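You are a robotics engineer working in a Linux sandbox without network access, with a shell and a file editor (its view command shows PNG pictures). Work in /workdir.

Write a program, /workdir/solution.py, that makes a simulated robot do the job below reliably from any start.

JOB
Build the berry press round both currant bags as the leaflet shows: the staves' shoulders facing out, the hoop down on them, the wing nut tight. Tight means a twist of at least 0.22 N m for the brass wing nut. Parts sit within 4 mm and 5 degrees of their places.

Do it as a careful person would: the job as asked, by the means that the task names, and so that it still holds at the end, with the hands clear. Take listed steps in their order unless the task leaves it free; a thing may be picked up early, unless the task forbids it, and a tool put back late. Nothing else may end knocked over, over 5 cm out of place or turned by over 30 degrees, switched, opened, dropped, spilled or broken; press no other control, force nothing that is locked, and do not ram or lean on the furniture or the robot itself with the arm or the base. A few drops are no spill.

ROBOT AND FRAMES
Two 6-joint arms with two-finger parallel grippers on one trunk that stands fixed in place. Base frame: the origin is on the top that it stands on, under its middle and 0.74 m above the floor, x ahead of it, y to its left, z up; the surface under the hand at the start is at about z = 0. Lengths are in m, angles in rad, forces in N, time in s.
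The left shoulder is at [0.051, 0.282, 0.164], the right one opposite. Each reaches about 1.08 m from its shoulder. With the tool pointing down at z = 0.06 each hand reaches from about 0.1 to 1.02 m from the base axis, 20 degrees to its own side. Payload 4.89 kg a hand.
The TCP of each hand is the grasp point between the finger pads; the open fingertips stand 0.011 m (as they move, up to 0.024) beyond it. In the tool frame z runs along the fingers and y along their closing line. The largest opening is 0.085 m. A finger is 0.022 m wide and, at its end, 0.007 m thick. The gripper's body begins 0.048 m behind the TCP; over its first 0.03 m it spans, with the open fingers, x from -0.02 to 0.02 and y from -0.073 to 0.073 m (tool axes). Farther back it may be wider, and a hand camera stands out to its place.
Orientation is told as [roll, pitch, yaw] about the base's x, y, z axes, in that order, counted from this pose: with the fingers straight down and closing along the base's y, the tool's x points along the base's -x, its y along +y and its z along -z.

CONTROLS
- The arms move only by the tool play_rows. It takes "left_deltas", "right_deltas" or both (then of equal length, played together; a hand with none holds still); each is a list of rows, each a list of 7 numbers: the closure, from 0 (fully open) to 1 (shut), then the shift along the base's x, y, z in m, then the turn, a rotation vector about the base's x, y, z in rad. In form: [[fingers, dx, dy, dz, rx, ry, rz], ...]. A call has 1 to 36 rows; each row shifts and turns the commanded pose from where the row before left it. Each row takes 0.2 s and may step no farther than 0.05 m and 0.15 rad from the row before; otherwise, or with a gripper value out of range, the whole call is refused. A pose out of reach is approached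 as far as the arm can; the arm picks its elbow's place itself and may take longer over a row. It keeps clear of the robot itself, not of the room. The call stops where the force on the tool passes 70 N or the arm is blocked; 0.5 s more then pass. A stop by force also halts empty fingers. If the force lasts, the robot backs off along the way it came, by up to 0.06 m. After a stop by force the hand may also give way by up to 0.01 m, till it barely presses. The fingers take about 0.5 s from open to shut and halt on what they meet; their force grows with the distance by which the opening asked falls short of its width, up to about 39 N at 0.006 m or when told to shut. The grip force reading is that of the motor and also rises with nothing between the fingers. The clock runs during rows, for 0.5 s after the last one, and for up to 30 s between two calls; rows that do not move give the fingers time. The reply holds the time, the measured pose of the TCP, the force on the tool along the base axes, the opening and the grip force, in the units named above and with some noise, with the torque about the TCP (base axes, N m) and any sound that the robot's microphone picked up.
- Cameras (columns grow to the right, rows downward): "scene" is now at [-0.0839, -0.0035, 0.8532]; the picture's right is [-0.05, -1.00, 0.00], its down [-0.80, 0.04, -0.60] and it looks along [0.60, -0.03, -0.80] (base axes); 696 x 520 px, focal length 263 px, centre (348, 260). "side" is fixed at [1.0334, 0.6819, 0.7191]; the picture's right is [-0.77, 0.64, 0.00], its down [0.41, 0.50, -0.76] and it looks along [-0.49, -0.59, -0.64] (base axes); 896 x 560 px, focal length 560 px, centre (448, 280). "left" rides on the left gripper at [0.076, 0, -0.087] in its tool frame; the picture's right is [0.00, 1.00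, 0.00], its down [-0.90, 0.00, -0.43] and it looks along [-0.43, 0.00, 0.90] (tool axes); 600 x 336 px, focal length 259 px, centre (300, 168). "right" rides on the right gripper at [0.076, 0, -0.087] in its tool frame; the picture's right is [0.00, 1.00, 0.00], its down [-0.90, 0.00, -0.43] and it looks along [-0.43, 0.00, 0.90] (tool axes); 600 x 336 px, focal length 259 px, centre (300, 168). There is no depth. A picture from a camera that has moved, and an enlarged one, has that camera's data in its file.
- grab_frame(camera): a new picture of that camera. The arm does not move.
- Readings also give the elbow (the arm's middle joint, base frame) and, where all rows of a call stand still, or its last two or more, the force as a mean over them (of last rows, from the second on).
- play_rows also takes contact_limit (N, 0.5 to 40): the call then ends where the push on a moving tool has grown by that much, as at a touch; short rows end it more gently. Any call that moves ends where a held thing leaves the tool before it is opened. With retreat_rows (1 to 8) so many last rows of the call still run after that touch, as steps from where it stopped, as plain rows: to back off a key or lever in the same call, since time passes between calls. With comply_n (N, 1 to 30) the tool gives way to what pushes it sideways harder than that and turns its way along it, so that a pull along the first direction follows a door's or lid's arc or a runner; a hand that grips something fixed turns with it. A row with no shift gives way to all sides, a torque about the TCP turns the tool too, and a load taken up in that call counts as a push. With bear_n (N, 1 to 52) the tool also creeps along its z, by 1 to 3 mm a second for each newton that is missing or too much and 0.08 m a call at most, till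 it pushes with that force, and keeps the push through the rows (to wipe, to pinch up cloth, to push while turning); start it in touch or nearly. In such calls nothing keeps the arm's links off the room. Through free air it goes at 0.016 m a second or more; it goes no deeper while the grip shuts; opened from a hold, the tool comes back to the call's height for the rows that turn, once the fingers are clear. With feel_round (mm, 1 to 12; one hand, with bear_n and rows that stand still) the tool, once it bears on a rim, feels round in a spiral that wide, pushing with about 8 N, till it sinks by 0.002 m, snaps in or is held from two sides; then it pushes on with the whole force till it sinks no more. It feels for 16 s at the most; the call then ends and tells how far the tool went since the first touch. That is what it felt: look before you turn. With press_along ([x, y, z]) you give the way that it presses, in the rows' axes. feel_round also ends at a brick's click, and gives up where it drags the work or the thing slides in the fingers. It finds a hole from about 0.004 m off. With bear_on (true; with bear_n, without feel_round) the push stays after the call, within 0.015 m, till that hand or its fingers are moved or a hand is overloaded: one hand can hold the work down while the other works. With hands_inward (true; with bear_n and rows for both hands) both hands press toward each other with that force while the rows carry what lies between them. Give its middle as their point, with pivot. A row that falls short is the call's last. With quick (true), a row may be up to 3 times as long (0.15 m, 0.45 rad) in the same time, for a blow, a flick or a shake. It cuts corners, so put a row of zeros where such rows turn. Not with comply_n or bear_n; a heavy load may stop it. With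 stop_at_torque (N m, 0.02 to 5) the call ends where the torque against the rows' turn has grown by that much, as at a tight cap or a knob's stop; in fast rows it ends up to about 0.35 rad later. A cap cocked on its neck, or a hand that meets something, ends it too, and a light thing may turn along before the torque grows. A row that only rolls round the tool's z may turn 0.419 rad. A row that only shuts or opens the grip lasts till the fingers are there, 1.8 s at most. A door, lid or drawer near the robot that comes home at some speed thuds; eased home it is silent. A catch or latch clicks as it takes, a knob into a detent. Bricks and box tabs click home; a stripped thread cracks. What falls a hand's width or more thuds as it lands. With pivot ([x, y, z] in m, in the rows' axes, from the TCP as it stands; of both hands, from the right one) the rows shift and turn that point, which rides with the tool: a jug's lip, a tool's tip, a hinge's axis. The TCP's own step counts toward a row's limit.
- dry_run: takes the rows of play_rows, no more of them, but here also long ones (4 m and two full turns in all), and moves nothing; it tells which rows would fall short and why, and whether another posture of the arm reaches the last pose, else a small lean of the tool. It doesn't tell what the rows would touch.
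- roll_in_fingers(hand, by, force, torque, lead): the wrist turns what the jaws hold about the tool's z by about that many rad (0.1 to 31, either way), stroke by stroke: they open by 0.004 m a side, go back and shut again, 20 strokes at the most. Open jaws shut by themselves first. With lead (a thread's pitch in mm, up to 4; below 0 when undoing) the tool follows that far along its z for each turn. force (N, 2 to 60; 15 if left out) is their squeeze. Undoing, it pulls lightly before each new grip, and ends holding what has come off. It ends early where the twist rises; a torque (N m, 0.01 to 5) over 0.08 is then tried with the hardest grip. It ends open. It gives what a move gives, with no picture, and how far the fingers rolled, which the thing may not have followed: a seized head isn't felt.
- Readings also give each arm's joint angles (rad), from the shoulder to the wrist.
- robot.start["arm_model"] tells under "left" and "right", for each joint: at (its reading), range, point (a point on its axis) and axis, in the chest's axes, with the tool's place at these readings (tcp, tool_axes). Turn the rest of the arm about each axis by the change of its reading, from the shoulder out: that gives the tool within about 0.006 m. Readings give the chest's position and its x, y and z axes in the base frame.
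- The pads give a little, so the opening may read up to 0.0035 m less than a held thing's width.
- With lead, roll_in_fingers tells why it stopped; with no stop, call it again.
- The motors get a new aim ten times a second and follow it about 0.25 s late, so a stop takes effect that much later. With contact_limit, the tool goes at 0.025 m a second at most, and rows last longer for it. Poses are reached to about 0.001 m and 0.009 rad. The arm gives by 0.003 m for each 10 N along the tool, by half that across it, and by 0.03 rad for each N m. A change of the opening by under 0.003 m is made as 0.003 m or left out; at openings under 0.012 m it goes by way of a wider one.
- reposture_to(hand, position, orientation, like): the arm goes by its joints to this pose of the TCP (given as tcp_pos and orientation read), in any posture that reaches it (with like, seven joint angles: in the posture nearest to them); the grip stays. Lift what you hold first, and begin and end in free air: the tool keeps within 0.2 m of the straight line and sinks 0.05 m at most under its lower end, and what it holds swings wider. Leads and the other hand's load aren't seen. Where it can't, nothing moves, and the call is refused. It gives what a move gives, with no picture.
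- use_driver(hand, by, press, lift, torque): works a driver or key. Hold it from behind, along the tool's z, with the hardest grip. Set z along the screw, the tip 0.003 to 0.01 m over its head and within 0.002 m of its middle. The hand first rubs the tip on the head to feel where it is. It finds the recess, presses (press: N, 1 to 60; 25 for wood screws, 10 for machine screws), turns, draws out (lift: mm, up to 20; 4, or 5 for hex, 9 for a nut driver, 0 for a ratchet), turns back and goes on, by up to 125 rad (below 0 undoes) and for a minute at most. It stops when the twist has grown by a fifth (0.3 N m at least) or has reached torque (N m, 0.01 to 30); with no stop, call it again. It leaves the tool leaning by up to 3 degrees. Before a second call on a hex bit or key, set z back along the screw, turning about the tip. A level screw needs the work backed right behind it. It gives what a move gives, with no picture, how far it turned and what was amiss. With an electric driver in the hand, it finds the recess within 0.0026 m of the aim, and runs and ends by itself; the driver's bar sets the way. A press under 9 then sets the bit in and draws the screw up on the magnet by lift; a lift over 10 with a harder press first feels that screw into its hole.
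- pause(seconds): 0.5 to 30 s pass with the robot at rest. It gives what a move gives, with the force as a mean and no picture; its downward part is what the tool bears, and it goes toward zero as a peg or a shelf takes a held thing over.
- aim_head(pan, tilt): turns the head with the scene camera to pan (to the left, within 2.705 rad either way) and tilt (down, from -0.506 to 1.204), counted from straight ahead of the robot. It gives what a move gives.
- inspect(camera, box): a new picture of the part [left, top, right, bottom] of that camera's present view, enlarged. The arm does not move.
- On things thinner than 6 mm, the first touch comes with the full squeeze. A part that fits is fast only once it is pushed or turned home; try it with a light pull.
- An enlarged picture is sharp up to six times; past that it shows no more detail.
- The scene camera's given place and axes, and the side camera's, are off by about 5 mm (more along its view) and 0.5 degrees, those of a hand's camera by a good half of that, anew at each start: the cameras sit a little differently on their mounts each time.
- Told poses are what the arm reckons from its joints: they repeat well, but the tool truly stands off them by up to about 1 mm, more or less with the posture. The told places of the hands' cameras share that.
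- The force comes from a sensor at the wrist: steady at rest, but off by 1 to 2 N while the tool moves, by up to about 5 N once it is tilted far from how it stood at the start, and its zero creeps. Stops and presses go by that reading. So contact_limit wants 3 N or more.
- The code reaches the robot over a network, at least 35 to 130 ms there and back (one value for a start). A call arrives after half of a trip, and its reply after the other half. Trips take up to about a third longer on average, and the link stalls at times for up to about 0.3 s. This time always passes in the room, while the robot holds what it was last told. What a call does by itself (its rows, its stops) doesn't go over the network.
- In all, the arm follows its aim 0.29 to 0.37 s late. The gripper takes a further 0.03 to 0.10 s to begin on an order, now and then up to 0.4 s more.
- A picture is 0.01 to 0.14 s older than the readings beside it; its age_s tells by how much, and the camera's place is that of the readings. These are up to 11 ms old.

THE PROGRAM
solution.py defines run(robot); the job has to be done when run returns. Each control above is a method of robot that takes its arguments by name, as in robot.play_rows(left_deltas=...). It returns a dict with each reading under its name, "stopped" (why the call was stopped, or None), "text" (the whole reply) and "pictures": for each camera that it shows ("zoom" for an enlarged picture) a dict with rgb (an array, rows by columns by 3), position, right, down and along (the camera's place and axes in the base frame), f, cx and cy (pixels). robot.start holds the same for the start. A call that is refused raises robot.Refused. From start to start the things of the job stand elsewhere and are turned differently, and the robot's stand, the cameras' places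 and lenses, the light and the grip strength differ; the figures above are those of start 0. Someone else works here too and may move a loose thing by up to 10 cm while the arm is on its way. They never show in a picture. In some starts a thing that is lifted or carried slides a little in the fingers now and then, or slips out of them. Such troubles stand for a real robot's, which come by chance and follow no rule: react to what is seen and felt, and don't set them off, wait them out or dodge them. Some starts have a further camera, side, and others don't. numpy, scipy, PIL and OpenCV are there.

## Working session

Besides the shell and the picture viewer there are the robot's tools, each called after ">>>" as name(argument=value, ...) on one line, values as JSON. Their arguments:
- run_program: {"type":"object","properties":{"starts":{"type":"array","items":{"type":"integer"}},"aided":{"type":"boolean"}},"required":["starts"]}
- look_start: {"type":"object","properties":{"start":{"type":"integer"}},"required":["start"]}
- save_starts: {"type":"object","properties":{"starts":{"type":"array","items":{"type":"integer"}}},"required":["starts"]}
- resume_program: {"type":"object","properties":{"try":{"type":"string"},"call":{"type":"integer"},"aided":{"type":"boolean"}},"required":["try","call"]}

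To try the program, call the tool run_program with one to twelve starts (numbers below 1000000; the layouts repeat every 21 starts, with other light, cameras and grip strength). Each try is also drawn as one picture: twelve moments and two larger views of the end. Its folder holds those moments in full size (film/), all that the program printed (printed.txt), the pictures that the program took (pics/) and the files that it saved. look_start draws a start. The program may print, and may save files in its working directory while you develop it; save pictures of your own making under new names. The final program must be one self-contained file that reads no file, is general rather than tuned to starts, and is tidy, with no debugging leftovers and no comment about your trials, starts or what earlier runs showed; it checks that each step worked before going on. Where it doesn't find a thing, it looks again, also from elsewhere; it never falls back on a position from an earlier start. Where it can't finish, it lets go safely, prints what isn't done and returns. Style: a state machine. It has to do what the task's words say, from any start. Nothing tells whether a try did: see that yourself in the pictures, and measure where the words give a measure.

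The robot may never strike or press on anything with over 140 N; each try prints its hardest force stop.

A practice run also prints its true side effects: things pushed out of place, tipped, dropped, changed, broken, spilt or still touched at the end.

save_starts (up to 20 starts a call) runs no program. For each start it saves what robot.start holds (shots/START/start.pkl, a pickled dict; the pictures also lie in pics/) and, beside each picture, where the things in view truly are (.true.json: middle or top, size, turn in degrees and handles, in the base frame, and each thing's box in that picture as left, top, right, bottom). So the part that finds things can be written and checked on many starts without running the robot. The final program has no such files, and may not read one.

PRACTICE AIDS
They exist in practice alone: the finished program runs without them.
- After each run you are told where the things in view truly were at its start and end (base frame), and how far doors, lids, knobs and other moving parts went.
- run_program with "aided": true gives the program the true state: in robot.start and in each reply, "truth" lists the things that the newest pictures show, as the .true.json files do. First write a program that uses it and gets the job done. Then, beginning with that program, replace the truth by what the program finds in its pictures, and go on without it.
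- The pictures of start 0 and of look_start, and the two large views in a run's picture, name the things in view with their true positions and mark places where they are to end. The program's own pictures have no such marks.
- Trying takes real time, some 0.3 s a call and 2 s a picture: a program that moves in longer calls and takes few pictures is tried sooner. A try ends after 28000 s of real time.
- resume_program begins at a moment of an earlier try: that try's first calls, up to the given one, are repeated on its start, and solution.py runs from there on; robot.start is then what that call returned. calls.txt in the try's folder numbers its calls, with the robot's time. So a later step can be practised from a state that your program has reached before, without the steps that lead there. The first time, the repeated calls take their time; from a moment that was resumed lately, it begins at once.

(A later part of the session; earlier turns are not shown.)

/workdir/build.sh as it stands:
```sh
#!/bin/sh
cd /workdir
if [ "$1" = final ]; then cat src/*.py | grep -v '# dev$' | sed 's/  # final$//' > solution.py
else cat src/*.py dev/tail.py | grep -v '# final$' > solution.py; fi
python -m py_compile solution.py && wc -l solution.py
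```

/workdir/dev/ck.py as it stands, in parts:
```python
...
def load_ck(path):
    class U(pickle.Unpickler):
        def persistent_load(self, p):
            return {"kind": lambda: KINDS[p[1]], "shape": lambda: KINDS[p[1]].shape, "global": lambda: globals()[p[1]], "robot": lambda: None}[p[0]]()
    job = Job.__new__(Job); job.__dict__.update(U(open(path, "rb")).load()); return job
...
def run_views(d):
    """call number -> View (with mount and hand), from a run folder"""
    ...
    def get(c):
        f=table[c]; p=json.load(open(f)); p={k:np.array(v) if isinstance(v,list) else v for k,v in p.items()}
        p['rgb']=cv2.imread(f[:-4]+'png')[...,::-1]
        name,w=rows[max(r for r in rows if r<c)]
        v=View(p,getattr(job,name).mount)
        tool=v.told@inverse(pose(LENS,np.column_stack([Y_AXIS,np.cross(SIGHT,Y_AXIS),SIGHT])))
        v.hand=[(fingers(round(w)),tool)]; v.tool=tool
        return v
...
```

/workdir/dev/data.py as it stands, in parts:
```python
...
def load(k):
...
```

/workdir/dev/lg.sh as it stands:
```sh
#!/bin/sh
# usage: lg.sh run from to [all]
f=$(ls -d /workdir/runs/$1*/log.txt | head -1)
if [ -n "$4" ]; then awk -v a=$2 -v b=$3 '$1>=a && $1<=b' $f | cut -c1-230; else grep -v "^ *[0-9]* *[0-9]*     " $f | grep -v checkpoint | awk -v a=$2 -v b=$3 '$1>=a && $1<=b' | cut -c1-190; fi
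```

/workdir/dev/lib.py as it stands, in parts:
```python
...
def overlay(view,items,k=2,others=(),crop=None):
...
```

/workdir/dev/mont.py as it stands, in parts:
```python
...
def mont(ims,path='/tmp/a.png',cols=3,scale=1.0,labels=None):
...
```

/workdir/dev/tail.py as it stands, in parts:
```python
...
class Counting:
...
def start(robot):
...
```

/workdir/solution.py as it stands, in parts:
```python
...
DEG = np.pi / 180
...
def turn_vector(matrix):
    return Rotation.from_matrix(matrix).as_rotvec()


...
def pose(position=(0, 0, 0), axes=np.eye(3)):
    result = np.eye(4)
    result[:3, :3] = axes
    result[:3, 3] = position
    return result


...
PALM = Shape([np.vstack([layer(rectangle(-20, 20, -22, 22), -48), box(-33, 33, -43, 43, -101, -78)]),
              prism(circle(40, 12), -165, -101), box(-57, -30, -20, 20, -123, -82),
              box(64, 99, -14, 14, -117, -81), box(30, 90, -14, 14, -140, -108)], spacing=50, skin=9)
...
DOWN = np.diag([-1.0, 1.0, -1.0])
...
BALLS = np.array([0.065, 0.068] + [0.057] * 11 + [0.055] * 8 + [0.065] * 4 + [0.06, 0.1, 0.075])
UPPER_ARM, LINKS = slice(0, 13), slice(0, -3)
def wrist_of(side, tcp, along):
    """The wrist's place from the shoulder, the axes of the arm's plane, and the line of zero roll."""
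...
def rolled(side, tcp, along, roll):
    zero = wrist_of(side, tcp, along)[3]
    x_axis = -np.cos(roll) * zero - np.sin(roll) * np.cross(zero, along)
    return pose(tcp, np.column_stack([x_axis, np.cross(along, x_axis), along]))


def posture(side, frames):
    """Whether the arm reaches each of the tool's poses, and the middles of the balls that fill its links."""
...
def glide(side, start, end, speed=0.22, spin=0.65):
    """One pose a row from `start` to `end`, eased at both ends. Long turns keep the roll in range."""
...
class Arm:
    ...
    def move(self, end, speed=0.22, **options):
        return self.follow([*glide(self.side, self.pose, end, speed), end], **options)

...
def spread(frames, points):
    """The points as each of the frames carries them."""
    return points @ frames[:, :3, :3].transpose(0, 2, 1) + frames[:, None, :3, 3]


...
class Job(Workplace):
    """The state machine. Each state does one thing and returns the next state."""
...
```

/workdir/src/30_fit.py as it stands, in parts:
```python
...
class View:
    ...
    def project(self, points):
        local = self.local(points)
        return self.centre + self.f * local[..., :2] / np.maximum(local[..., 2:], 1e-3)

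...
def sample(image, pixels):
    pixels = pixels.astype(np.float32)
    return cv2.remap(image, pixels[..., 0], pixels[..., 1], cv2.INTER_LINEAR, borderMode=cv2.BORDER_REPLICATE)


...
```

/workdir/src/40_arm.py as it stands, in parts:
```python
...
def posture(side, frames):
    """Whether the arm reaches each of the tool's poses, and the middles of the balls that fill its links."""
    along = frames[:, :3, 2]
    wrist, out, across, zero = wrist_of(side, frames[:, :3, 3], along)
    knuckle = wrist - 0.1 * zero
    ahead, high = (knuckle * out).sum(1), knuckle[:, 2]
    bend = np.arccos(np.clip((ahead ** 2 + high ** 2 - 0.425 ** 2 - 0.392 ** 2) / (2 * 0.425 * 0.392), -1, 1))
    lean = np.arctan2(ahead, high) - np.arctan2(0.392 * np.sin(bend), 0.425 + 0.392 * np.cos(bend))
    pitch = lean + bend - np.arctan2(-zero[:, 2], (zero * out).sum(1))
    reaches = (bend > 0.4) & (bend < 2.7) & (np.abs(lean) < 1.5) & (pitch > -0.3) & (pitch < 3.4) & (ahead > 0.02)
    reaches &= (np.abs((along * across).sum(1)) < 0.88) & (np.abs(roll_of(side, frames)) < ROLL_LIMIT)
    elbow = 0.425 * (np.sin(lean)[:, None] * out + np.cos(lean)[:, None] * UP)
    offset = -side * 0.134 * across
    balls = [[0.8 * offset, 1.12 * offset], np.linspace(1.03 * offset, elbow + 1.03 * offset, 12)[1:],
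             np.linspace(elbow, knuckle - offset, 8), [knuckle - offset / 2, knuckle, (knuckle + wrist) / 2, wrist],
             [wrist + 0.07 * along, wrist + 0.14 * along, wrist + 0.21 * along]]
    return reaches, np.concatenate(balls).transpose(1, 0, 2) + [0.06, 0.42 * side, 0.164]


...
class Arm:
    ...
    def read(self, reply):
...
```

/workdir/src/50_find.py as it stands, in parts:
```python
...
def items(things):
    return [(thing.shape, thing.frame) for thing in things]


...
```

```bash
cd /workdir && python -c "
import pickle
s=pickle.load(open('shots/0/start.pkl','rb'))
m=s['arm_model']['right']
print(m.keys() if isinstance(m,dict) else type(m))
import pprint; pprint.pprint(m,width=200)
"; ls runs; cat dev/exp.py dev/resume.txt
```

```text
dict_keys(['at', 'range', 'point', 'axis', 'slides', 'tcp', 'tool_axes'])
{'at': [0.10908, -0.05882, 0.0, 1.56923, 1.51006, 1.57045, 0.10926],
 'axis': [[0.0, 0.0, 1.0], [-0.1088, 0.9941, 0.0], [0.0, 0.0, 0.0], [-0.1088, 0.9941, 0.0], [0.1088, -0.9941, 0.0], [-0.9941, -0.1088, 0.0004], [-0.0004, 0.0003, -1.0]],
 'point': [[0.06, -0.42, 0.0], [0.045, -0.2828, 0.0], [0.045, -0.2828, 0.0], [0.0344, -0.4158, 0.4243], [0.4234, -0.3732, 0.4479], [0.4095, -0.2469, 0.4479], [0.5089, -0.236, 0.3479]],
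 'range': [[-2.96706, 2.96706], [-1.65806, 1.95477], [0.0, 0.0], [0.03491, 2.86234], [-1.15192, 4.76475], [-2.96706, 2.96706], [-3.05433, 3.05433]],
 'slides': [False, False, False, False, False, False, False],
 'tcp': [0.5089, -0.236, 0.2058],
 'tool_axes': [[-1.0, 0.0002, 0.0004], [0.0002, 1.0, 0.0003], [-0.0004, 0.0003, -1.0]]}
002_start0
003_start0
004_start0
005_start0
006_start2
007_start1
008_start17
009_start17
009_start18
010_start5
011_start0
011_start1
011_start12
011_start13
011_start14
011_start18
011_start2
011_start3
012_start0
013_start0
014_start0
015_start0
015_start12
016_start12
017_start0
017_start1
017_start13
017_start14
017_start2
017_start3
def probe(job):
    arm = job.arm; arm.read(job.robot.start)
    def rest(tag):
        arm.play([[arm.closure, 0, 0, 0, 0, 0, 0]] * 3)
        note(tag, f"roll {arm.roll:.3f} z {arm.pose[2,3]/MM:.1f} Tz {arm.torque[2]:.2f}", arm.force, arm.torque[:2], arm.width / MM, arm.reply["clock"], level=0)
    for k in range(3): rest("still")
    print(arm.reply["text"])
    arm.roll_to(1.3, 0.145); rest("fast")
    for k in range(40):
        arm.roll_to(arm.roll - 0.03, 0.031); rest("step")
        if arm.torque[2] > 0.75: break
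    for k in range(2): rest("still")
    job.held = None
    arm.set_width(0.046); rest("open")
    tool = arm.pose
    arm.move(shifted(tool, 0.05 * UP)); job.look_at_base(); 
    arm.move(tool, 0.05); arm.set_width(0); rest("shut")
    for k in range(25):
        arm.roll_to(arm.roll + 0.02, 0.021); rest("back")
/workdir/runs/015_start12/ck0743tight.pkl probe
```

```bash
cd /workdir && for i in $(seq 0 19); do python - <<EOF
import json
t=json.load(open('shots/$i/pics/000_scene.true.json'))['things']
st=[x for x in t if 'stave' in x['name']]
print($i, 'n',len(st), ' '.join(f"({x['centre'][0]:.2f},{x['centre'][1]:.2f},z{x['centre'][2]*1000:.0f},t{x['tilt']:.0f},y{x['yaw']:.0f})" for x in st if x['tilt']>8))
EOF
done
```

```text
0 n 10 
1 n 10 (0.60,-0.58,z9,t90,y59)
2 n 10 (0.32,-0.37,z9,t90,y-7) (0.33,-0.14,z15,t90,y96) (0.53,-0.46,z9,t90,y98)
3 n 10 (0.30,-0.32,z9,t90,y-91) (0.30,-0.18,z9,t90,y1)
4 n 10 (0.31,-0.24,z9,t90,y-5) (0.45,-0.51,z15,t90,y-9)
5 n 10 (0.50,-0.42,z15,t90,y-21) (0.33,-0.22,z9,t90,y-39)
6 n 10 (0.44,-0.62,z9,t90,y90)
7 n 10 (0.46,-0.41,z15,t90,y-1)
8 n 10 
9 n 10 (0.52,-0.63,z9,t90,y142) (0.57,-0.21,z15,t90,y-18) (0.34,-0.24,z15,t90,y-148)
10 n 10 (0.63,-0.64,z9,t90,y61) (0.56,-0.60,z9,t90,y116) (0.51,-0.61,z15,t90,y172)
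11 n 10 
12 n 10 (0.44,-0.13,z42,t50,y-6) (0.31,-0.27,z9,t90,y-67) (0.66,-0.10,z9,t90,y-151)
13 n 10 (0.44,-0.43,z10,t90,y164) (0.31,-0.23,z9,t90,y-63) (0.36,-0.03,z13,t94,y90)
14 n 10 (0.57,-0.53,z9,t90,y66) (0.31,-0.43,z9,t90,y-34)
15 n 10 
16 n 10 
17 n 10 (0.30,-0.35,z9,t90,y71) (0.58,-0.01,z9,t90,y-89)
18 n 10 (0.31,-0.45,z15,t90,y93)
19 n 10 (0.47,-0.45,z15,t90,y-22) (0.31,-0.35,z9,t90,y28)
```

```bash
cd /workdir && cat > dev/x1.py <<'EOF'

def run(robot):
    job = Job(Counting(robot)); arm = job.right
    rng = np.random.default_rng(1); out = []
    arm.move(pose([0.36, -0.36, 0.25], DOWN))
    n = 0
    while n < 140:
        tcp = np.array([rng.uniform(0.24, 0.40), rng.uniform(-0.6, -0.1), rng.uniform(0.015, 0.1)])
        lean = rng.uniform(0, 55) * DEG * (rng.random() < 0.7); az = rng.uniform(0, 2 * np.pi)
        along = np.array([np.sin(lean) * np.cos(az), np.sin(lean) * np.sin(az), -np.cos(lean)])
        end = rolled(-1, tcp, along, rng.uniform(-2.9, 2.9))
        wrist, outv, across, zero = wrist_of(-1, tcp[None], along[None]); kn = wrist - 0.1 * zero
        ahead, high = (kn * outv).sum(1)[0], kn[0, 2]
        bend = np.arccos(np.clip((ahead ** 2 + high ** 2 - 0.425 ** 2 - 0.392 ** 2) / (2 * 0.425 * 0.392), -1, 1))
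        if not 2.6 < bend < 2.9: continue
        lean2 = np.arctan2(ahead, high) - np.arctan2(0.392 * np.sin(bend), 0.425 + 0.392 * np.cos(bend))
        n += 1
        poses = glide(-1, arm.pose, end, 0.5, 0.7)
        every = len(poses) // 30 + 1
        poses = poses[::-1][::every][::-1]
        aim, rows = arm.pose, []
        for goal in poses:
            shift = goal[:3, 3] - aim[:3, 3]; spin = turn_vector(goal[:3, :3] @ aim[:3, :3].T)
            rows.append([0.0, *shift.tolist(), *spin.tolist()]); aim = goal
        try: r = robot.dry_run(right_deltas=rows); text = r["text"]
        except Exception as e: text = "EXC " + str(e)
        reaches, balls = posture(-1, end[None])
        own = (np.linalg.norm(spread(end[None], PALM.corners)[:, :, None] - balls[:, None, UPPER_ARM], axis=3) - BALLS[UPPER_ARM]).min()
        out.append((end, bend, lean2, ahead, own, len(rows), text))
    pickle.dump(out, open("dry.pkl", "wb"))
EOF
cat src/*.py dev/tail.py dev/x1.py | grep -v '# final$' > solution.py && python -m py_compile solution.py
```

```text
(no output)
```

>>> run_program(starts=[14])

```text
start 14: the program ran to its end; ended at 14 s after 141 calls; force stops 0; side effects: none; picture: runs/018_start14/film.png
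truly, at the start (base frame, m): red press base middle [0.509, -0.003, 0.099], turned 91.0 degrees; oak press stave middle [0.567, -0.532, 0.009], turned 66.0 degrees; oak press stave middle [0.313, -0.429, 0.009], turned -34.0 degrees; oak press stave middle [0.352, -0.319, 0.048], turned -130.0 degrees; oak press stave middle [0.355, -0.182, 0.048], turned -149.0 degrees; oak press stave middle [0.402, -0.193, 0.056], turned -180.0 degrees; oak press stave middle [0.505, -0.464, 0.048], turned 92.0 degrees; oak press stave middle [0.547, -0.288, 0.056], turned -172.0 degrees; oak press stave middle [0.467, -0.305, 0.056], turned 0.0 degrees; oak press stave middle [0.467, -0.249, 0.056], turned 0.0 degrees; oak press stave middle [0.467, -0.193, 0.056], turned 0.0 degrees; muslin currant bag middle [0.579, -0.181, 0.043], turned 147.0 degrees; half-round press board middle [0.636, 0.467, 0.02], turned -65.0 degrees; dark press block middle [0.515, 0.439, 0.02], turned -175.0 degrees; muslin currant bag middle [0.55, -0.375, 0.043], turned -90.0 degrees; half-round press board middle [0.648, 0.216, 0.022], turned -69.0 degrees
truly, at the end (base frame, m): red press base middle [0.509, -0.003, 0.099], turned 91.0 degrees; oak press stave middle [0.567, -0.532, 0.009], turned 66.0 degrees; oak press stave middle [0.313, -0.429, 0.009], turned -34.0 degrees; oak press stave middle [0.352, -0.319, 0.048], turned -130.0 degrees; oak press stave middle [0.355, -0.182, 0.048], turned -149.0 degrees; oak press stave middle [0.402, -0.193, 0.056], turned -180.0 degrees; oak press stave middle [0.505, -0.464, 0.048], turned 92.0 degrees; oak press stave middle [0.547, -0.288, 0.056], turned -172.0 degrees; oak press stave middle [0.467, -0.305, 0.056], turned 0.0 degrees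; oak press stave middle [0.467, -0.249, 0.056], turned 0.0 degrees; oak press stave middle [0.467, -0.193, 0.056], turned 0.0 degrees; muslin currant bag middle [0.579, -0.181, 0.043], turned 147.0 degrees; half-round press board middle [0.636, 0.467, 0.02], turned -65.0 degrees; dark press block middle [0.515, 0.439, 0.02], turned -175.0 degrees; muslin currant bag middle [0.55, -0.375, 0.043], turned -90.0 degrees; half-round press board middle [0.648, 0.216, 0.022], turned -69.0 degrees
```

```bash
cd /workdir && ./build.sh && python - <<'EOF'
import pickle, numpy as np
out=pickle.load(open('runs/018_start14/dry.pkl','rb'))
for end,bend,lean,ahead,own,n,text in sorted(out,key=lambda o:o[1])[::2]:
    print(f"{end[0,3]:.2f} {end[1,3]:.2f} {end[2,3]:.2f} tilt {np.degrees(np.arccos(-end[2,2])):.0f} bend {bend:.2f} lean {lean:.2f} ahead {ahead:.2f} own {own*1000:.0f} n{n} | {text[:110]!r}")
EOF
```

```text
2090 solution.py
0.32 -0.25 0.05 tilt 0 bend 2.60 lean -0.19 ahead 0.18 own 170 n15 | 'every row is in reach'
0.35 -0.24 0.10 tilt 12 bend 2.60 lean -0.37 ahead 0.16 own 160 n18 | 'every row is in reach'
0.34 -0.42 0.08 tilt 0 bend 2.61 lean -0.43 ahead 0.14 own 131 n11 | 'every row is in reach'
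0.35 -0.27 0.02 tilt 0 bend 2.61 lean -0.04 ahead 0.19 own 181 n11 | 'every row is in reach'
0.31 -0.26 0.08 tilt 9 bend 2.62 lean -0.39 ahead 0.15 own 127 n12 | 'every row is in reach'
0.38 -0.43 0.02 tilt 0 bend 2.62 lean -0.09 ahead 0.19 own 172 n19 | 'every row is in reach'
0.32 -0.56 0.06 tilt 0 bend 2.63 lean -0.32 ahead 0.16 own 138 n23 | 'every row is in reach'
0.34 -0.41 0.07 tilt 0 bend 2.63 lean -0.41 ahead 0.14 own 123 n21 | 'every row is in reach'
0.30 -0.32 0.09 tilt 0 bend 2.63 lean -0.54 ahead 0.12 own 65 n5 | 'every row is in reach'
0.30 -0.32 0.09 tilt 0 bend 2.63 lean -0.55 ahead 0.12 own 66 n9 | 'every row is in reach'
0.32 -0.57 0.08 tilt 23 bend 2.63 lean -0.45 ahead 0.14 own 49 n10 | 'every row is in reach'
0.27 -0.44 0.03 tilt 26 bend 2.63 lean -0.22 ahead 0.17 own 76 n18 | 'every row is in reach'
0.36 -0.50 0.02 tilt 0 bend 2.64 lean -0.10 ahead 0.18 own 171 n20 | 'every row is in reach'
0.25 -0.41 0.09 tilt 17 bend 2.64 lean -0.59 ahead 0.11 own 74 n15 | 'every row is in reach'
0.33 -0.27 0.02 tilt 0 bend 2.65 lean -0.12 ahead 0.18 own 159 n16 | 'every row is in reach'
0.38 -0.49 0.03 tilt 50 bend 2.65 lean 0.37 ahead 0.20 own 207 n13 | 'every row is in reach'
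0.32 -0.31 0.05 tilt 0 bend 2.65 lean -0.29 ahead 0.15 own 138 n14 | 'every row is in reach'
0.33 -0.30 0.03 tilt 8 bend 2.65 lean -0.19 ahead 0.17 own 91 n5 | 'every row is in reach'
0.28 -0.36 0.10 tilt 0 bend 2.66 lean -0.69 ahead 0.09 own 73 n14 | 'every row is in reach'
0.29 -0.41 0.02 tilt 24 bend 2.66 lean -0.21 ahead 0.16 own 41 n7 | 'every row is in reach'
0.31 -0.32 0.06 tilt 0 bend 2.66 lean -0.40 ahead 0.14 own 116 n13 | 'every row is in reach'
0.27 -0.31 0.09 tilt 0 bend 2.66 lean -0.67 ahead 0.09 own 66 n21 | 'every row is in reach'
0.25 -0.57 0.02 tilt 46 bend 2.66 lean -0.10 ahead 0.17 own 7 n21 | 'right hand would fall short: row 11, 12, 13, 14, 15, 16, 17, 18, 19, 20, 21 (row 11: the arm would meet the ro'
0.35 -0.39 0.03 tilt 1 bend 2.67 lean -0.22 ahead 0.16 own 130 n25 | 'every row is in reach'
0.32 -0.37 0.02 tilt 9 bend 2.67 lean -0.19 ahead 0.16 own 132 n17 | 'every row is in reach'
0.28 -0.55 0.07 tilt 0 bend 2.67 lean -0.52 ahead 0.12 own 100 n13 | 'every row is in reach'
0.24 -0.28 0.04 tilt 13 bend 2.68 lean -0.39 ahead 0.13 own 75 n11 | 'every row is in reach'
0.26 -0.32 0.09 tilt 0 bend 2.68 lean -0.74 ahead 0.08 own 16 n4 | 'every row is in reach'
0.30 -0.36 0.03 tilt 12 bend 2.68 lean -0.28 ahead 0.15 own 107 n13 | 'every row is in reach'
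0.27 -0.26 0.06 tilt 0 bend 2.68 lean -0.44 ahead 0.13 own 59 n5 | 'every row is in reach'
0.33 -0.51 0.02 tilt 4 bend 2.69 lean -0.17 ahead 0.16 own 147 n13 | 'every row is in reach'
0.29 -0.33 0.03 tilt 55 bend 2.69 lean -0.07 ahead 0.16 own 30 n16 | 'every row is in reach'
0.34 -0.47 0.03 tilt 2 bend 2.70 lean -0.21 ahead 0.15 own 86 n5 | 'every row is in reach'
0.28 -0.30 0.06 tilt 24 bend 2.70 lean -0.29 ahead 0.14 own 139 n16 | 'every row is in reach'
0.27 -0.44 0.08 tilt 34 bend 2.71 lean -0.73 ahead 0.08 own -8 n24 | "right hand would fall short: row 15, 16, 17, 18, 19, 20, 21, 22, 23, 24 (row 15: the arm would meet the robot'"
0.29 -0.24 0.04 tilt 38 bend 2.71 lean 0.08 ahead 0.17 own 173 n17 | 'every row is in reach'
0.30 -0.46 0.07 tilt 16 bend 2.72 lean -0.46 ahead 0.11 own 107 n8 | 'every row is in reach'
0.28 -0.36 0.04 tilt 42 bend 2.72 lean -0.31 ahead 0.13 own 17 n16 | 'every row is in reach'
0.32 -0.51 0.09 tilt 49 bend 2.72 lean -0.06 ahead 0.16 own 159 n11 | 'every row is in reach'
0.25 -0.28 0.06 tilt 0 bend 2.72 lean -0.56 ahead 0.10 own 34 n5 | 'every row is in reach'
0.26 -0.36 0.09 tilt 23 bend 2.73 lean -1.79 ahead -0.10 own -57 n6 | "right hand would fall short: row 4, 5, 6 (row 4: the arm would meet the robot's body; short by 0.017 m and 0.0"
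0.35 -0.50 0.05 tilt 30 bend 2.74 lean -0.35 ahead 0.12 own 78 n20 | 'every row is in reach'
0.37 -0.30 0.03 tilt 44 bend 2.74 lean 0.35 ahead 0.17 own 168 n13 | 'every row is in reach'
0.34 -0.35 0.02 tilt 46 bend 2.74 lean 0.33 ahead 0.17 own 172 n18 | 'every row is in reach'
0.24 -0.46 0.08 tilt 1 bend 2.74 lean -0.97 ahead 0.03 own -31 n9 | "right hand would fall short: row 7, 8, 9 (row 7: the arm would meet the robot's body; short by 0.018 m and 0.0"
0.28 -0.41 0.05 tilt 5 bend 2.75 lean -0.57 ahead 0.09 own 77 n18 | 'every row is in reach'
0.25 -0.40 0.02 tilt 15 bend 2.75 lean -0.45 ahead 0.11 own 36 n13 | 'every row is in reach'
0.37 -0.38 0.08 tilt 18 bend 2.76 lean -0.39 ahead 0.11 own 125 n22 | 'every row is in reach'
0.25 -0.30 0.10 tilt 14 bend 2.76 lean -0.82 ahead 0.06 own 29 n9 | 'every row is in reach'
0.28 -0.50 0.05 tilt 1 bend 2.77 lean -0.53 ahead 0.09 own 81 n20 | 'every row is in reach'
0.28 -0.35 0.06 tilt 26 bend 2.78 lean -0.83 ahead 0.05 own -5 n12 | "right hand would fall short: row 10, 11, 12 (row 10: the arm would meet the robot's body; short by 0.018 m and"
0.26 -0.24 0.04 tilt 7 bend 2.79 lean -0.42 ahead 0.10 own 99 n17 | "right hand would fall short: row 17 (row 17: the arm would meet the robot's body; short by 0.006 m and 0.035 r"
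0.30 -0.47 0.02 tilt 0 bend 2.79 lean -0.37 ahead 0.10 own 89 n15 | "right hand would fall short: row 15 (row 15: the arm would meet the robot's body; short by 0.007 m and 0.035 r"
0.25 -0.35 0.06 tilt 0 bend 2.80 lean -0.85 ahead 0.05 own 25 n17 | "right hand would fall short: row 16, 17 (row 16: the arm would meet the robot's body; short by 0.007 m and 0.0"
0.30 -0.45 0.02 tilt 0 bend 2.80 lean -0.35 ahead 0.10 own 89 n16 | "right hand would fall short: row 15, 16 (row 15: the arm would meet the robot's body; short by 0.008 m and 0.0"
0.32 -0.59 0.06 tilt 53 bend 2.80 lean 0.49 ahead 0.14 own 143 n14 | "right hand would fall short: row 12, 13, 14 (row 12: the arm would meet the robot's body; short by 0.014 m and"
0.25 -0.55 0.03 tilt 0 bend 2.81 lean -0.51 ahead 0.09 own 62 n15 | "right hand would fall short: row 14, 15 (row 14: the arm would meet the robot's body; short by 0.011 m and 0.1"
0.33 -0.38 0.02 tilt 13 bend 2.81 lean -0.33 ahead 0.10 own 73 n21 | "right hand would fall short: row 20, 21 (row 20: the arm would meet the robot's body; short by 0.01 m and 0.08"
0.25 -0.53 0.08 tilt 33 bend 2.81 lean -0.47 ahead 0.09 own 95 n24 | "right hand would fall short: row 23, 24 (row 23: the arm would meet the robot's body; short by 0.01 m and 0.12"
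0.30 -0.46 0.09 tilt 15 bend 2.81 lean -0.88 ahead 0.04 own 4 n10 | "right hand would fall short: row 9, 10 (row 9: the arm would meet the robot's body; short by 0.011 m and 0.07 "
0.24 -0.36 0.02 tilt 32 bend 2.82 lean -1.92 ahead -0.09 own -57 n20 | "right hand would fall short: row 11, 12, 13, 14, 15, 16, 17, 18, 19, 20 (row 11: the arm would meet the robot'"
0.36 -0.24 0.09 tilt 38 bend 2.82 lean -0.05 ahead 0.12 own 138 n11 | "right hand would fall short: row 10, 11 (row 10: the arm would meet the robot's body; short by 0.018 m and 0.1"
0.34 -0.57 0.02 tilt 17 bend 2.83 lean -0.11 ahead 0.11 own 118 n27 | "right hand would fall short: row 23, 24, 25, 26, 27 (row 23: the arm would meet the robot's body; short by 0.0"
0.34 -0.13 0.04 tilt 42 bend 2.83 lean 0.29 ahead 0.13 own 145 n14 | "right hand would fall short: row 12, 13, 14 (row 12: the arm would meet the robot's body; short by 0.025 m and"
0.26 -0.41 0.04 tilt 0 bend 2.84 lean -0.76 ahead 0.05 own 31 n24 | "right hand would fall short: row 21, 22, 23, 24 (row 21: the arm would meet the robot's body; short by 0.006 m"
0.26 -0.20 0.07 tilt 23 bend 2.85 lean -0.69 ahead 0.06 own 70 n14 | "right hand would fall short: row 12, 13, 14 (row 12: the arm would meet the robot's body; short by 0.008 m and"
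0.25 -0.55 0.06 tilt 14 bend 2.85 lean -0.71 ahead 0.05 own 63 n15 | "right hand would fall short: row 13, 14, 15 (row 13: the arm would meet the robot's body; short by 0.015 m and"
0.25 -0.36 0.03 tilt 7 bend 2.86 lean -0.63 ahead 0.06 own 54 n13 | "right hand would fall short: row 11, 12, 13 (row 11: the arm would meet the robot's body; short by 0.009 m and"
0.31 -0.45 0.08 tilt 46 bend 2.88 lean -0.02 ahead 0.10 own 113 n17 | "right hand would fall short: row 14, 15, 16, 17 (row 14: the arm would meet the robot's body; short by 0.007 m"
0.30 -0.46 0.02 tilt 48 bend 2.89 lean -2.30 ahead -0.10 own -59 n28 | 'right hand would fall short: row 14, 15, 16, 17, 18, 19, 20, 21, 22, 23, 24, 25, 26, 27, 28 (row 14: the arm w'
```

```bash
cd /workdir && sed -i 's/(bend < 2.7) /(bend < 2.76) /' src/40_arm.py && ./build.sh && ls runs/017_start14/ck* | tail -3 && python dev/why.py 017_start14 9999
```

```text
2090 solution.py
runs/017_start14/ck1010.pkl
runs/017_start14/ck1035.pkl
runs/017_start14/ck1060.pkl
stave [0.314 -0.43 0.01] axes [-0 0 1 -0.1 1 -0 -1 -0.1 -0]
left fit [78, 0, 'hand 0 best 0.00'] shift [1200, 288, 'reach 182', 0, 'hand 0 best 0.00']
    None 0.0476078987121582
right fit [78, 0, 'hand 0 best 0.00'] shift [1200, 288, 'reach 138', 138, 'reach 138', 138, 'reach 138', 138, 'hand 0 best 0.00']
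    None 0.11605024337768555
cloth [0.24 -0.572 -0.01] [0.248 -0.528 0.032]
cloth [0.248 -0.648 -0.01] [0.26 -0.572 0.04]
cloth [0.248 -0.584 -0.01] [0.26 -0.524 0.036]
cloth [0.26 -0.68 -0.01] [0.272 -0.52 0.064]
cloth [0.272 -0.688 -0.01] [0.284 -0.508 0.068]
cloth [0.284 -0.696 -0.01] [0.296 -0.492 0.068]
cloth [0.296 -0.7 -0.01] [0.308 -0.472 0.068]
cloth [0.308 -0.7 -0.01] [0.32 -0.464 0.068]
cloth [0.32 -0.7 -0.01] [0.332 -0.464 0.068]
cloth [0.332 -0.692 -0.01] [0.344 -0.464 0.068]
cloth [0.344 -0.68 -0.01] [0.356 -0.464 0.068]
cloth [0.356 -0.672 -0.01] [0.368 -0.464 0.068]
cloth [0.368 -0.664 -0.01] [0.38 -0.472 0.068]
cloth [0.38 -0.652 -0.01] [0.392 -0.5 0.068]
cloth [0.392 -0.636 -0.01] [0.404 -0.512 0.068]
cloth [0.404 -0.572 -0.01] [0.416 -0.516 0.064]
cloth [0.416 -0.568 -0.01] [0.424 -0.532 0.044]
```

```bash
cd /workdir && ls runs/017_start14/*stock* | head; cat dev/mont.py; python - <<'EOF'
import cv2, numpy as np, glob
ims=[]
for s in range(20):
    im=cv2.imread(f'shots/{s}/pics/000_scene.png')
    ims.append(cv2.resize(im[150:330,370:600],None,fx=1.4,fy=1.4,interpolation=cv2.INTER_CUBIC))
rows=[np.hstack(ims[i:i+5]) for i in range(0,20,5)]
cv2.imwrite('/tmp/m.png',np.vstack(rows))
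EOF
```

```text
runs/017_start14/o0052_stock.jpg
runs/017_start14/o0091_stock.jpg
runs/017_start14/o0343_stock.jpg
runs/017_start14/o0382_stock.jpg
runs/017_start14/o0464_stock.jpg
runs/017_start14/o0535_stock.jpg
runs/017_start14/o0560_stock.jpg
runs/017_start14/o0585_stock.jpg
runs/017_start14/o0610_stock.jpg
runs/017_start14/o0635_stock.jpg
from PIL import Image, ImageDraw
import numpy as np
def mont(ims,path='/tmp/a.png',cols=3,scale=1.0,labels=None):
    ims=[Image.fromarray(np.ascontiguousarray(i)) if isinstance(i,np.ndarray) else i for i in ims]
    w=int(max(i.size[0] for i in ims)*scale); h=int(max(i.size[1] for i in ims)*scale)
    rows=-(-len(ims)//cols)
    W=Image.new('RGB',(w*min(cols,len(ims)),h*rows))
    for k,i in enumerate(ims):
        i=i.resize((int(i.size[0]*scale),int(i.size[1]*scale)),Image.LANCZOS)
        if labels: ImageDraw.Draw(i).text((3,3),str(labels[k]),fill='yellow')
        W.paste(i,((k%cols)*w,(k//cols)*h))
    W.save(path)
```

View /tmp/m.png

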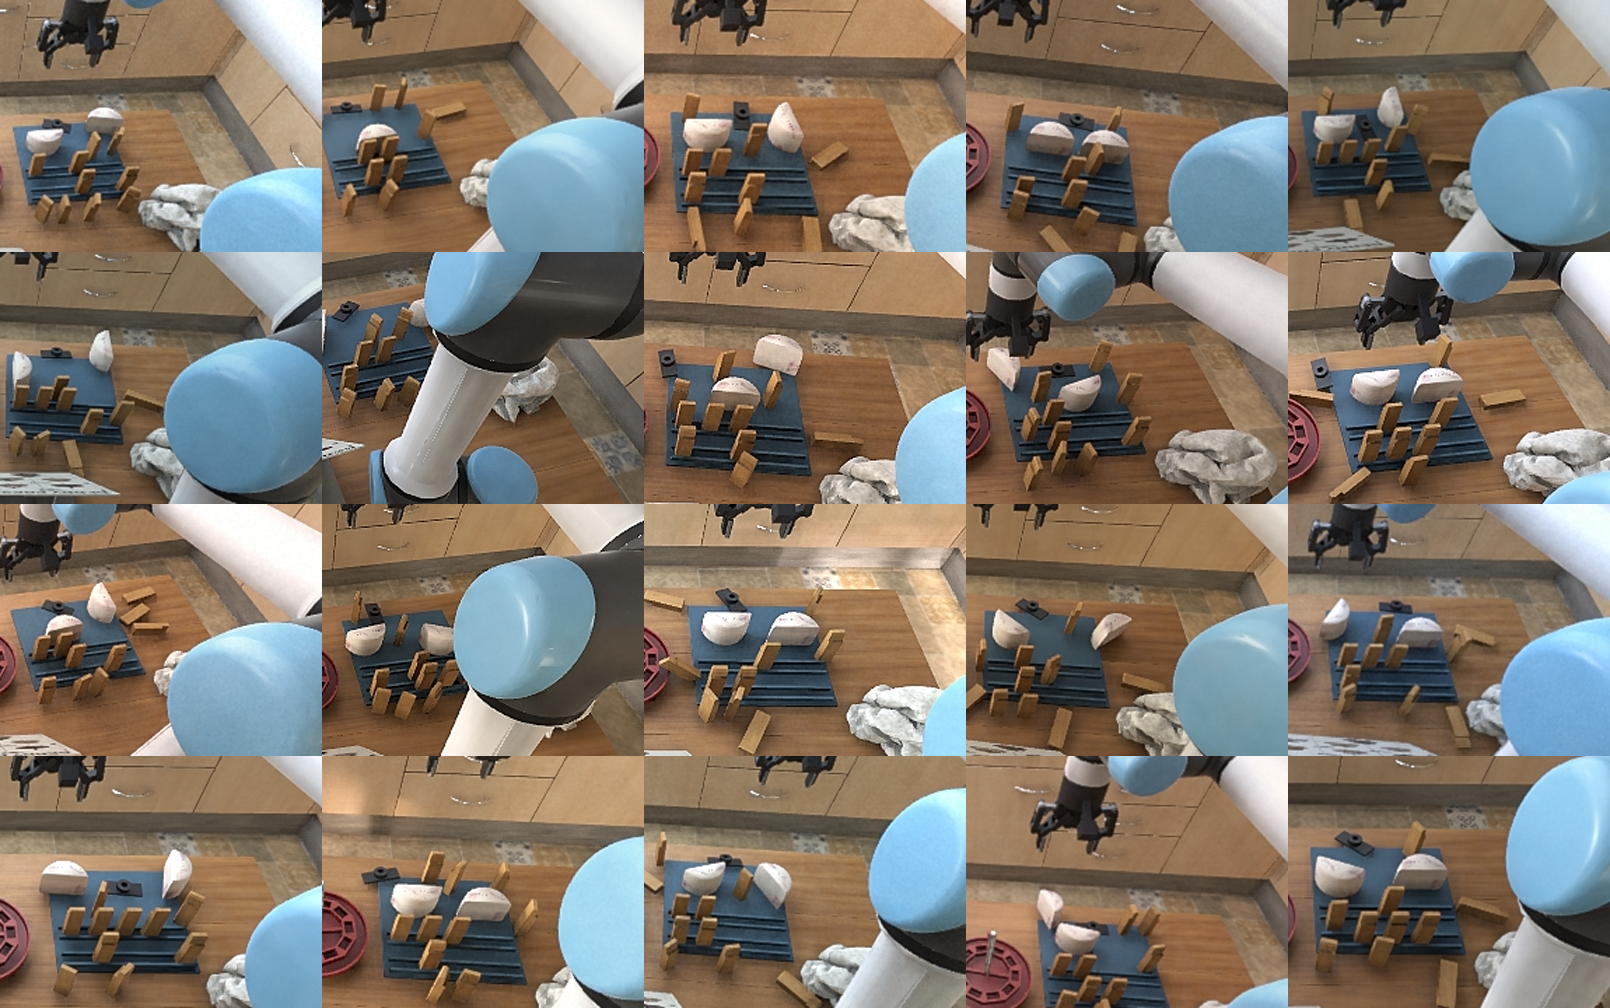

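```bash
cd /workdir && cat dev/lib.py | sed -n '/def overlay/,$p' && cat > dev/t1.py <<'EOF'
exec(open('/workdir/dev/ck.py').read())
d='/workdir/runs/017_start14'
job=load_ck(d+'/ck1060.pkl'); get=run_views(d)
import subprocess
print(subprocess.run("dev/lg.sh 017_start14 1030 1062 all",shell=True,capture_output=True,text=True).stdout)
EOF
python dev/t1.py
```

```text
def overlay(view,items,k=2,others=(),crop=None):
    im=cv2.resize(view.rgb,None,fx=k,fy=k,interpolation=cv2.INTER_CUBIC); allp=[]
    for shape,frame in items:
        e=Edges(view,shape,frame,[o for o in list(others)+list(items) if o[1] is not frame])
        if len(e.own)==0: continue
        p=(view.project(carry(frame,e.own))+0.5)*k-0.5; allp.append(p)
        for u,v in p: cv2.circle(im,(int(round(u*16)),int(round(v*16))),14,(0,255,0),-1,cv2.LINE_AA,4)
    if crop and allp:
        c=(np.vstack(allp).min(0)+np.vstack(allp).max(0))/2
        im=cv2.getRectSubPix(im,crop,(float(c[0]),float(c[1])))
    return im
def pdict(v):
    return dict(rgb=v.rgb,position=v.eye,right=v.camera[:3,0],down=v.camera[:3,1],along=v.camera[:3,2],f=v.f,cx=v.centre[0]+.5,cy=v.centre[1]+.5)
def fit_dims(make,par,free,groups,reaches=(2,1.5,1,0.7,0.7),mount=None,give=LOOSE):
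    """groups: list of [views, frame]; refines free params, frames (and mount)"""
    from scipy.optimize import least_squares
    for reach in reaches:
        sh=Shape(**make(par)); E=[]
        for g in groups:
            es=visible_edges(g[0],sh,g[1],())
            for e in es: e.match(g[1],reach*MM); e.w=np.sqrt(e.weights(e.misses(g[1])[1],reach*1.5*MM))
            E.append(es)
        def unpack(x):
            p=dict(par); p.update({k:par[k]+x[i] for i,k in enumerate(free)}); n=len(free)
            fr=[nudged(g[1],g[1][:3,3],x[n+6*i:n+6*i+6]*[MM,MM,MM,.01,.01,.01]) for i,g in enumerate(groups)]
            m=None if mount is None else mount@pose(x[-6:-3]*MM,turn(x[-3:]*.01))
            return p,fr,m
        def res(x):
            p,fr,m=unpack(x); d=make(p); V=np.vstack([*d['bodies'],*d.get('rims',())])*MM; out=[]
            P=V[sh.ends[:,0]]+sh.share*(V[sh.ends[:,1]]-V[sh.ends[:,0]])
            for es,f in zip(E,fr):
                for e in es:
                    if m is not None: e.view.camera=e.view.told@m
                    e.own=P[e.index]; out.append(e.misses(f)[1]*e.w/MM)
            n=len(free)
            out.append(x[:n]*0.1); out.append((x[n:n+6*len(groups)].reshape(-1,6)*[MM,MM,MM,.01,.01,.01]/give).ravel())
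            return np.concatenate(out)
        x=least_squares(res,np.zeros(len(free)+6*len(groups)+(0 if mount is None else 6)),loss='soft_l1',f_scale=0.3,diff_step=None,max_nfev=8).x
        r=res(x); par,fr,mount=unpack(x)
        for g,f in zip(groups,fr): g[1]=f
    print('rms',np.sqrt((r**2).mean()).round(3),{k:round(float(v),2) for k,v in par.items()})
    return par,mount
1031  1060     right 11 {} at [491.0 -68 400.7] roll -0.573 F [-0.2 -0.9 0.2] T [0.07 -0.04 -0.03] w 84.8 None
1035  1062   base 0.834 [0.106 0.128 -0.327] 0.0113
1035  1062   audit bag 1 0.568
1035  1063   audit bag 0 0.645
1035  1063   audit stave 0 0.633
1035  1063   audit stave 9 0.72
1035  1063   audit stave 1 0.746
1035  1063   audit stave 8 0.7
1035  1063   audit stave 2 0.694
1035  1064   audit stave 7 0.708
1035  1064   audit stave 3 0.722
1035  1064   audit stave 6 0.765
1035  1064   audit stave 4 0.712
1035  1068   again stave 0.776
1035  1068   again plate 0.869
1035  1069 stock right missing {}
1035  1069 checkpoint  11
1035  1069 !! Setback no stave can be reached
1036  1073     right 15 {} at [490.9 -531.6 400.8] roll 0.672 F [-0.2 0.7 0] T [-0.13 -0.03 -0.03] w 84.8 None
1041  1076     right 10 {} at [376.4 -328.5 413.2] roll 0.155 F [0 -0.3 -0.2] T [0.01 -0.02 -0.03] w 84.8 None
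1046  1078     right 7 {} at [492.4 -299.3 396.8] roll 0.0272 F [-0.7 -0.2 -0.1] T [-0.02 -0.1 -0.04] w 84.8 None
1051  1081     right 7 {} at [594.3 -327.9 387.2] roll 0.0649 F [0.2 0.3 0.2] T [-0.09 -0.01 -0.01] w 84.8 None
1056  1083     right 11 {} at [491.6 -68.6 400.7] roll -0.561 F [-0.5 -0.7 0.3] T [0.06 -0.08 -0.01] w 84.8 None
1060  1085   base 0.829 [-0.213 0.131 -0.425] 0.00585
1060  1085   audit bag 1 0.587
1060  1086   audit bag 0 0.6
1060  1086   audit stave 0 0.629
1060  1086   audit stave 9 0.693
1060  1086   audit stave 1 0.751
1060  1086   audit stave 8 0.703
1060  1086   audit stave 2 0.712
1060  1086   audit stave 7 0.716
1060  1086   audit stave 3 0.715
1060  1086   audit stave 6 0.765
1060  1086   audit stave 4 0.719
1060  1090   again stave 0.758
1060  1090   again plate 0.842
1060  1091 stock right missing {}
1060  1091 checkpoint  11
1060  1092 !! Setback no stave can be reached
1061  1094     right 9 {} at [399.8 -260.0 420.1] roll -0.078 F [-0.5 0.7 -0.4] T [-0.12 -0.05 -0.03] w 84.8 None
1062  1096     left 12 {} at [399.8 260.0 419.8] roll 0.0752 F [-0.7 0.4 -0.5] T [-0.05 -0.1 -0.01] w 85.1 None
```

```bash
cd /workdir && cat > dev/t1.py <<'EOF'
exec(open('/workdir/dev/ck.py').read())
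d='/workdir/runs/017_start14'
job=load_ck(d+'/ck1060.pkl'); get=run_views(d)
def wide(c):
    vs=[get(c+k) for k in range(4)]
    whole=np.vstack([np.hstack([vs[0].rgb,vs[1].rgb]),np.hstack([vs[2].rgb,vs[3].rgb])])
    v=vs[0]; v.rgb=whole; v.size=np.array(whole.shape[1::-1]); return v
views=[wide(c) for c in (1037,1042,1047,1052,1057)]
pickle.dump([(v.rgb,v.told,v.camera,v.f,v.centre) for v in views],open('/tmp/v14.pkl','wb'))
its=items(job.cloth)+items(job.loose)
mont([overlay(v,its,1) for v in views[:4]],cols=2,scale=0.75)
EOF
python dev/t1.py
```

```text
(no output)
```

View /tmp/a.png

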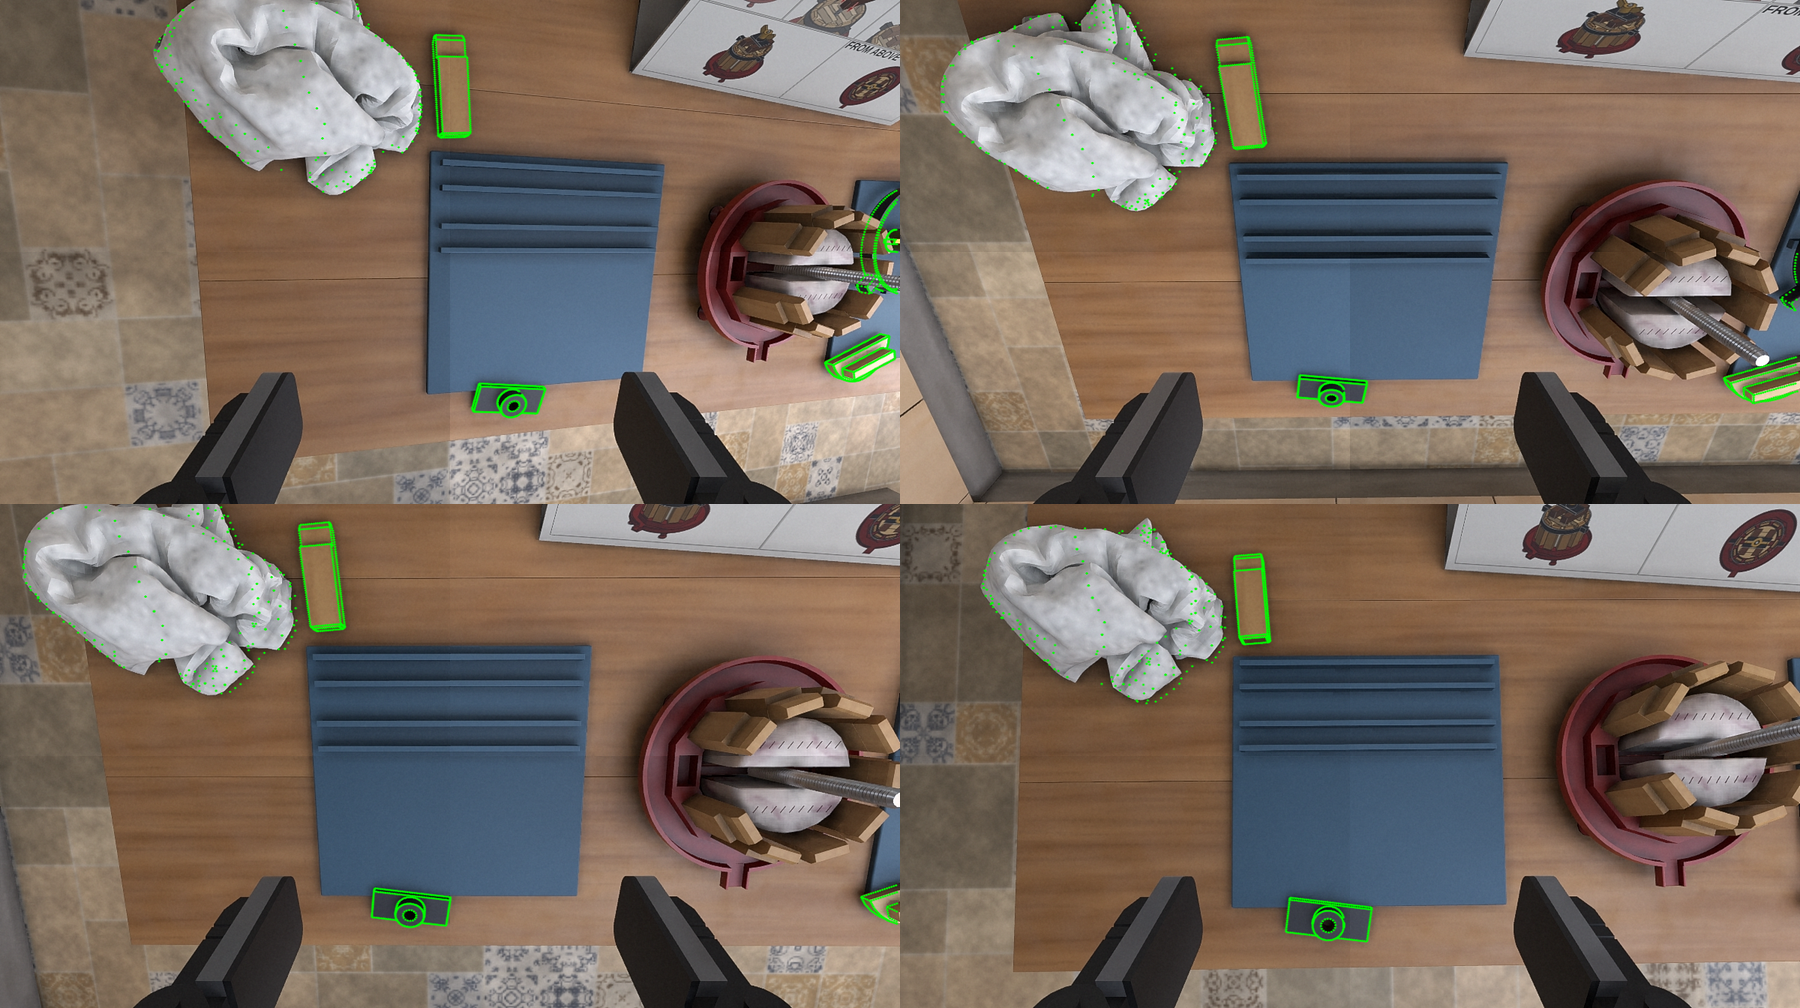

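```bash
cd /workdir && cat >> dev/t1.py <<'EOF'
xs=np.arange(0.22,0.45,0.001); ys=np.arange(-0.72,-0.40,0.001)
X,Y=np.meshgrid(xs,ys,indexing='ij'); best=np.full(X.shape,9.0); H=np.zeros(X.shape)
gs=[np.log(v.rgb.astype(np.float32).mean(2)+20) for v in views[:4]]
gs=[g-cv2.GaussianBlur(g,(0,0),6) for g in gs]
for z in np.arange(0,0.1,0.002):
    P=np.stack([X,Y,0*X+z],-1); S=np.array([sample(g,v.project(P)) for g,v in zip(gs,views)])
    var=cv2.GaussianBlur(S.var(0),(0,0),3); tot=cv2.GaussianBlur((S**2).mean(0),(0,0),3)
    c=var/(tot+1e-6); m=c<best; best[m]=c[m]; H[m]=z
im=cv2.applyColorMap((H/0.1*255).astype(np.uint8),cv2.COLORMAP_TURBO); im[best>0.4]=0
cv2.imwrite('/tmp/a.png',cv2.resize(im,None,fx=3,fy=3,interpolation=cv2.INTER_NEAREST))
for x in (0.30,0.32,0.34,0.36): 
    i=int((x-0.22)*1000); print(x,[(int(ys[j]*1000),int(H[i,j]*1000)) for j in range(150,275,8) if best[i,j]<0.4])
EOF
python dev/t1.py
```

```text
0.3 [(-569, 62), (-561, 54), (-553, 62), (-545, 64), (-537, 62), (-529, 62), (-521, 62), (-489, 56), (-481, 30), (-465, 18), (-457, 12), (-449, 18)]
0.32 [(-561, 70), (-553, 62), (-545, 60), (-537, 62), (-529, 66), (-521, 66), (-513, 66), (-505, 64), (-497, 64), (-489, 60), (-481, 52), (-473, 22), (-465, 8), (-457, 8), (-449, 16)]
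0.34 [(-569, 86), (-561, 86), (-553, 80), (-545, 80), (-537, 60), (-513, 62), (-505, 46), (-497, 50), (-489, 54), (-481, 46), (-473, 0), (-465, 10), (-457, 10), (-449, 12)]
0.36 [(-569, 86), (-561, 84), (-553, 82), (-545, 80), (-537, 78), (-529, 58), (-521, 54), (-513, 52), (-505, 38), (-489, 38), (-481, 26), (-473, 4), (-465, 4), (-457, 4), (-449, 12)]
```

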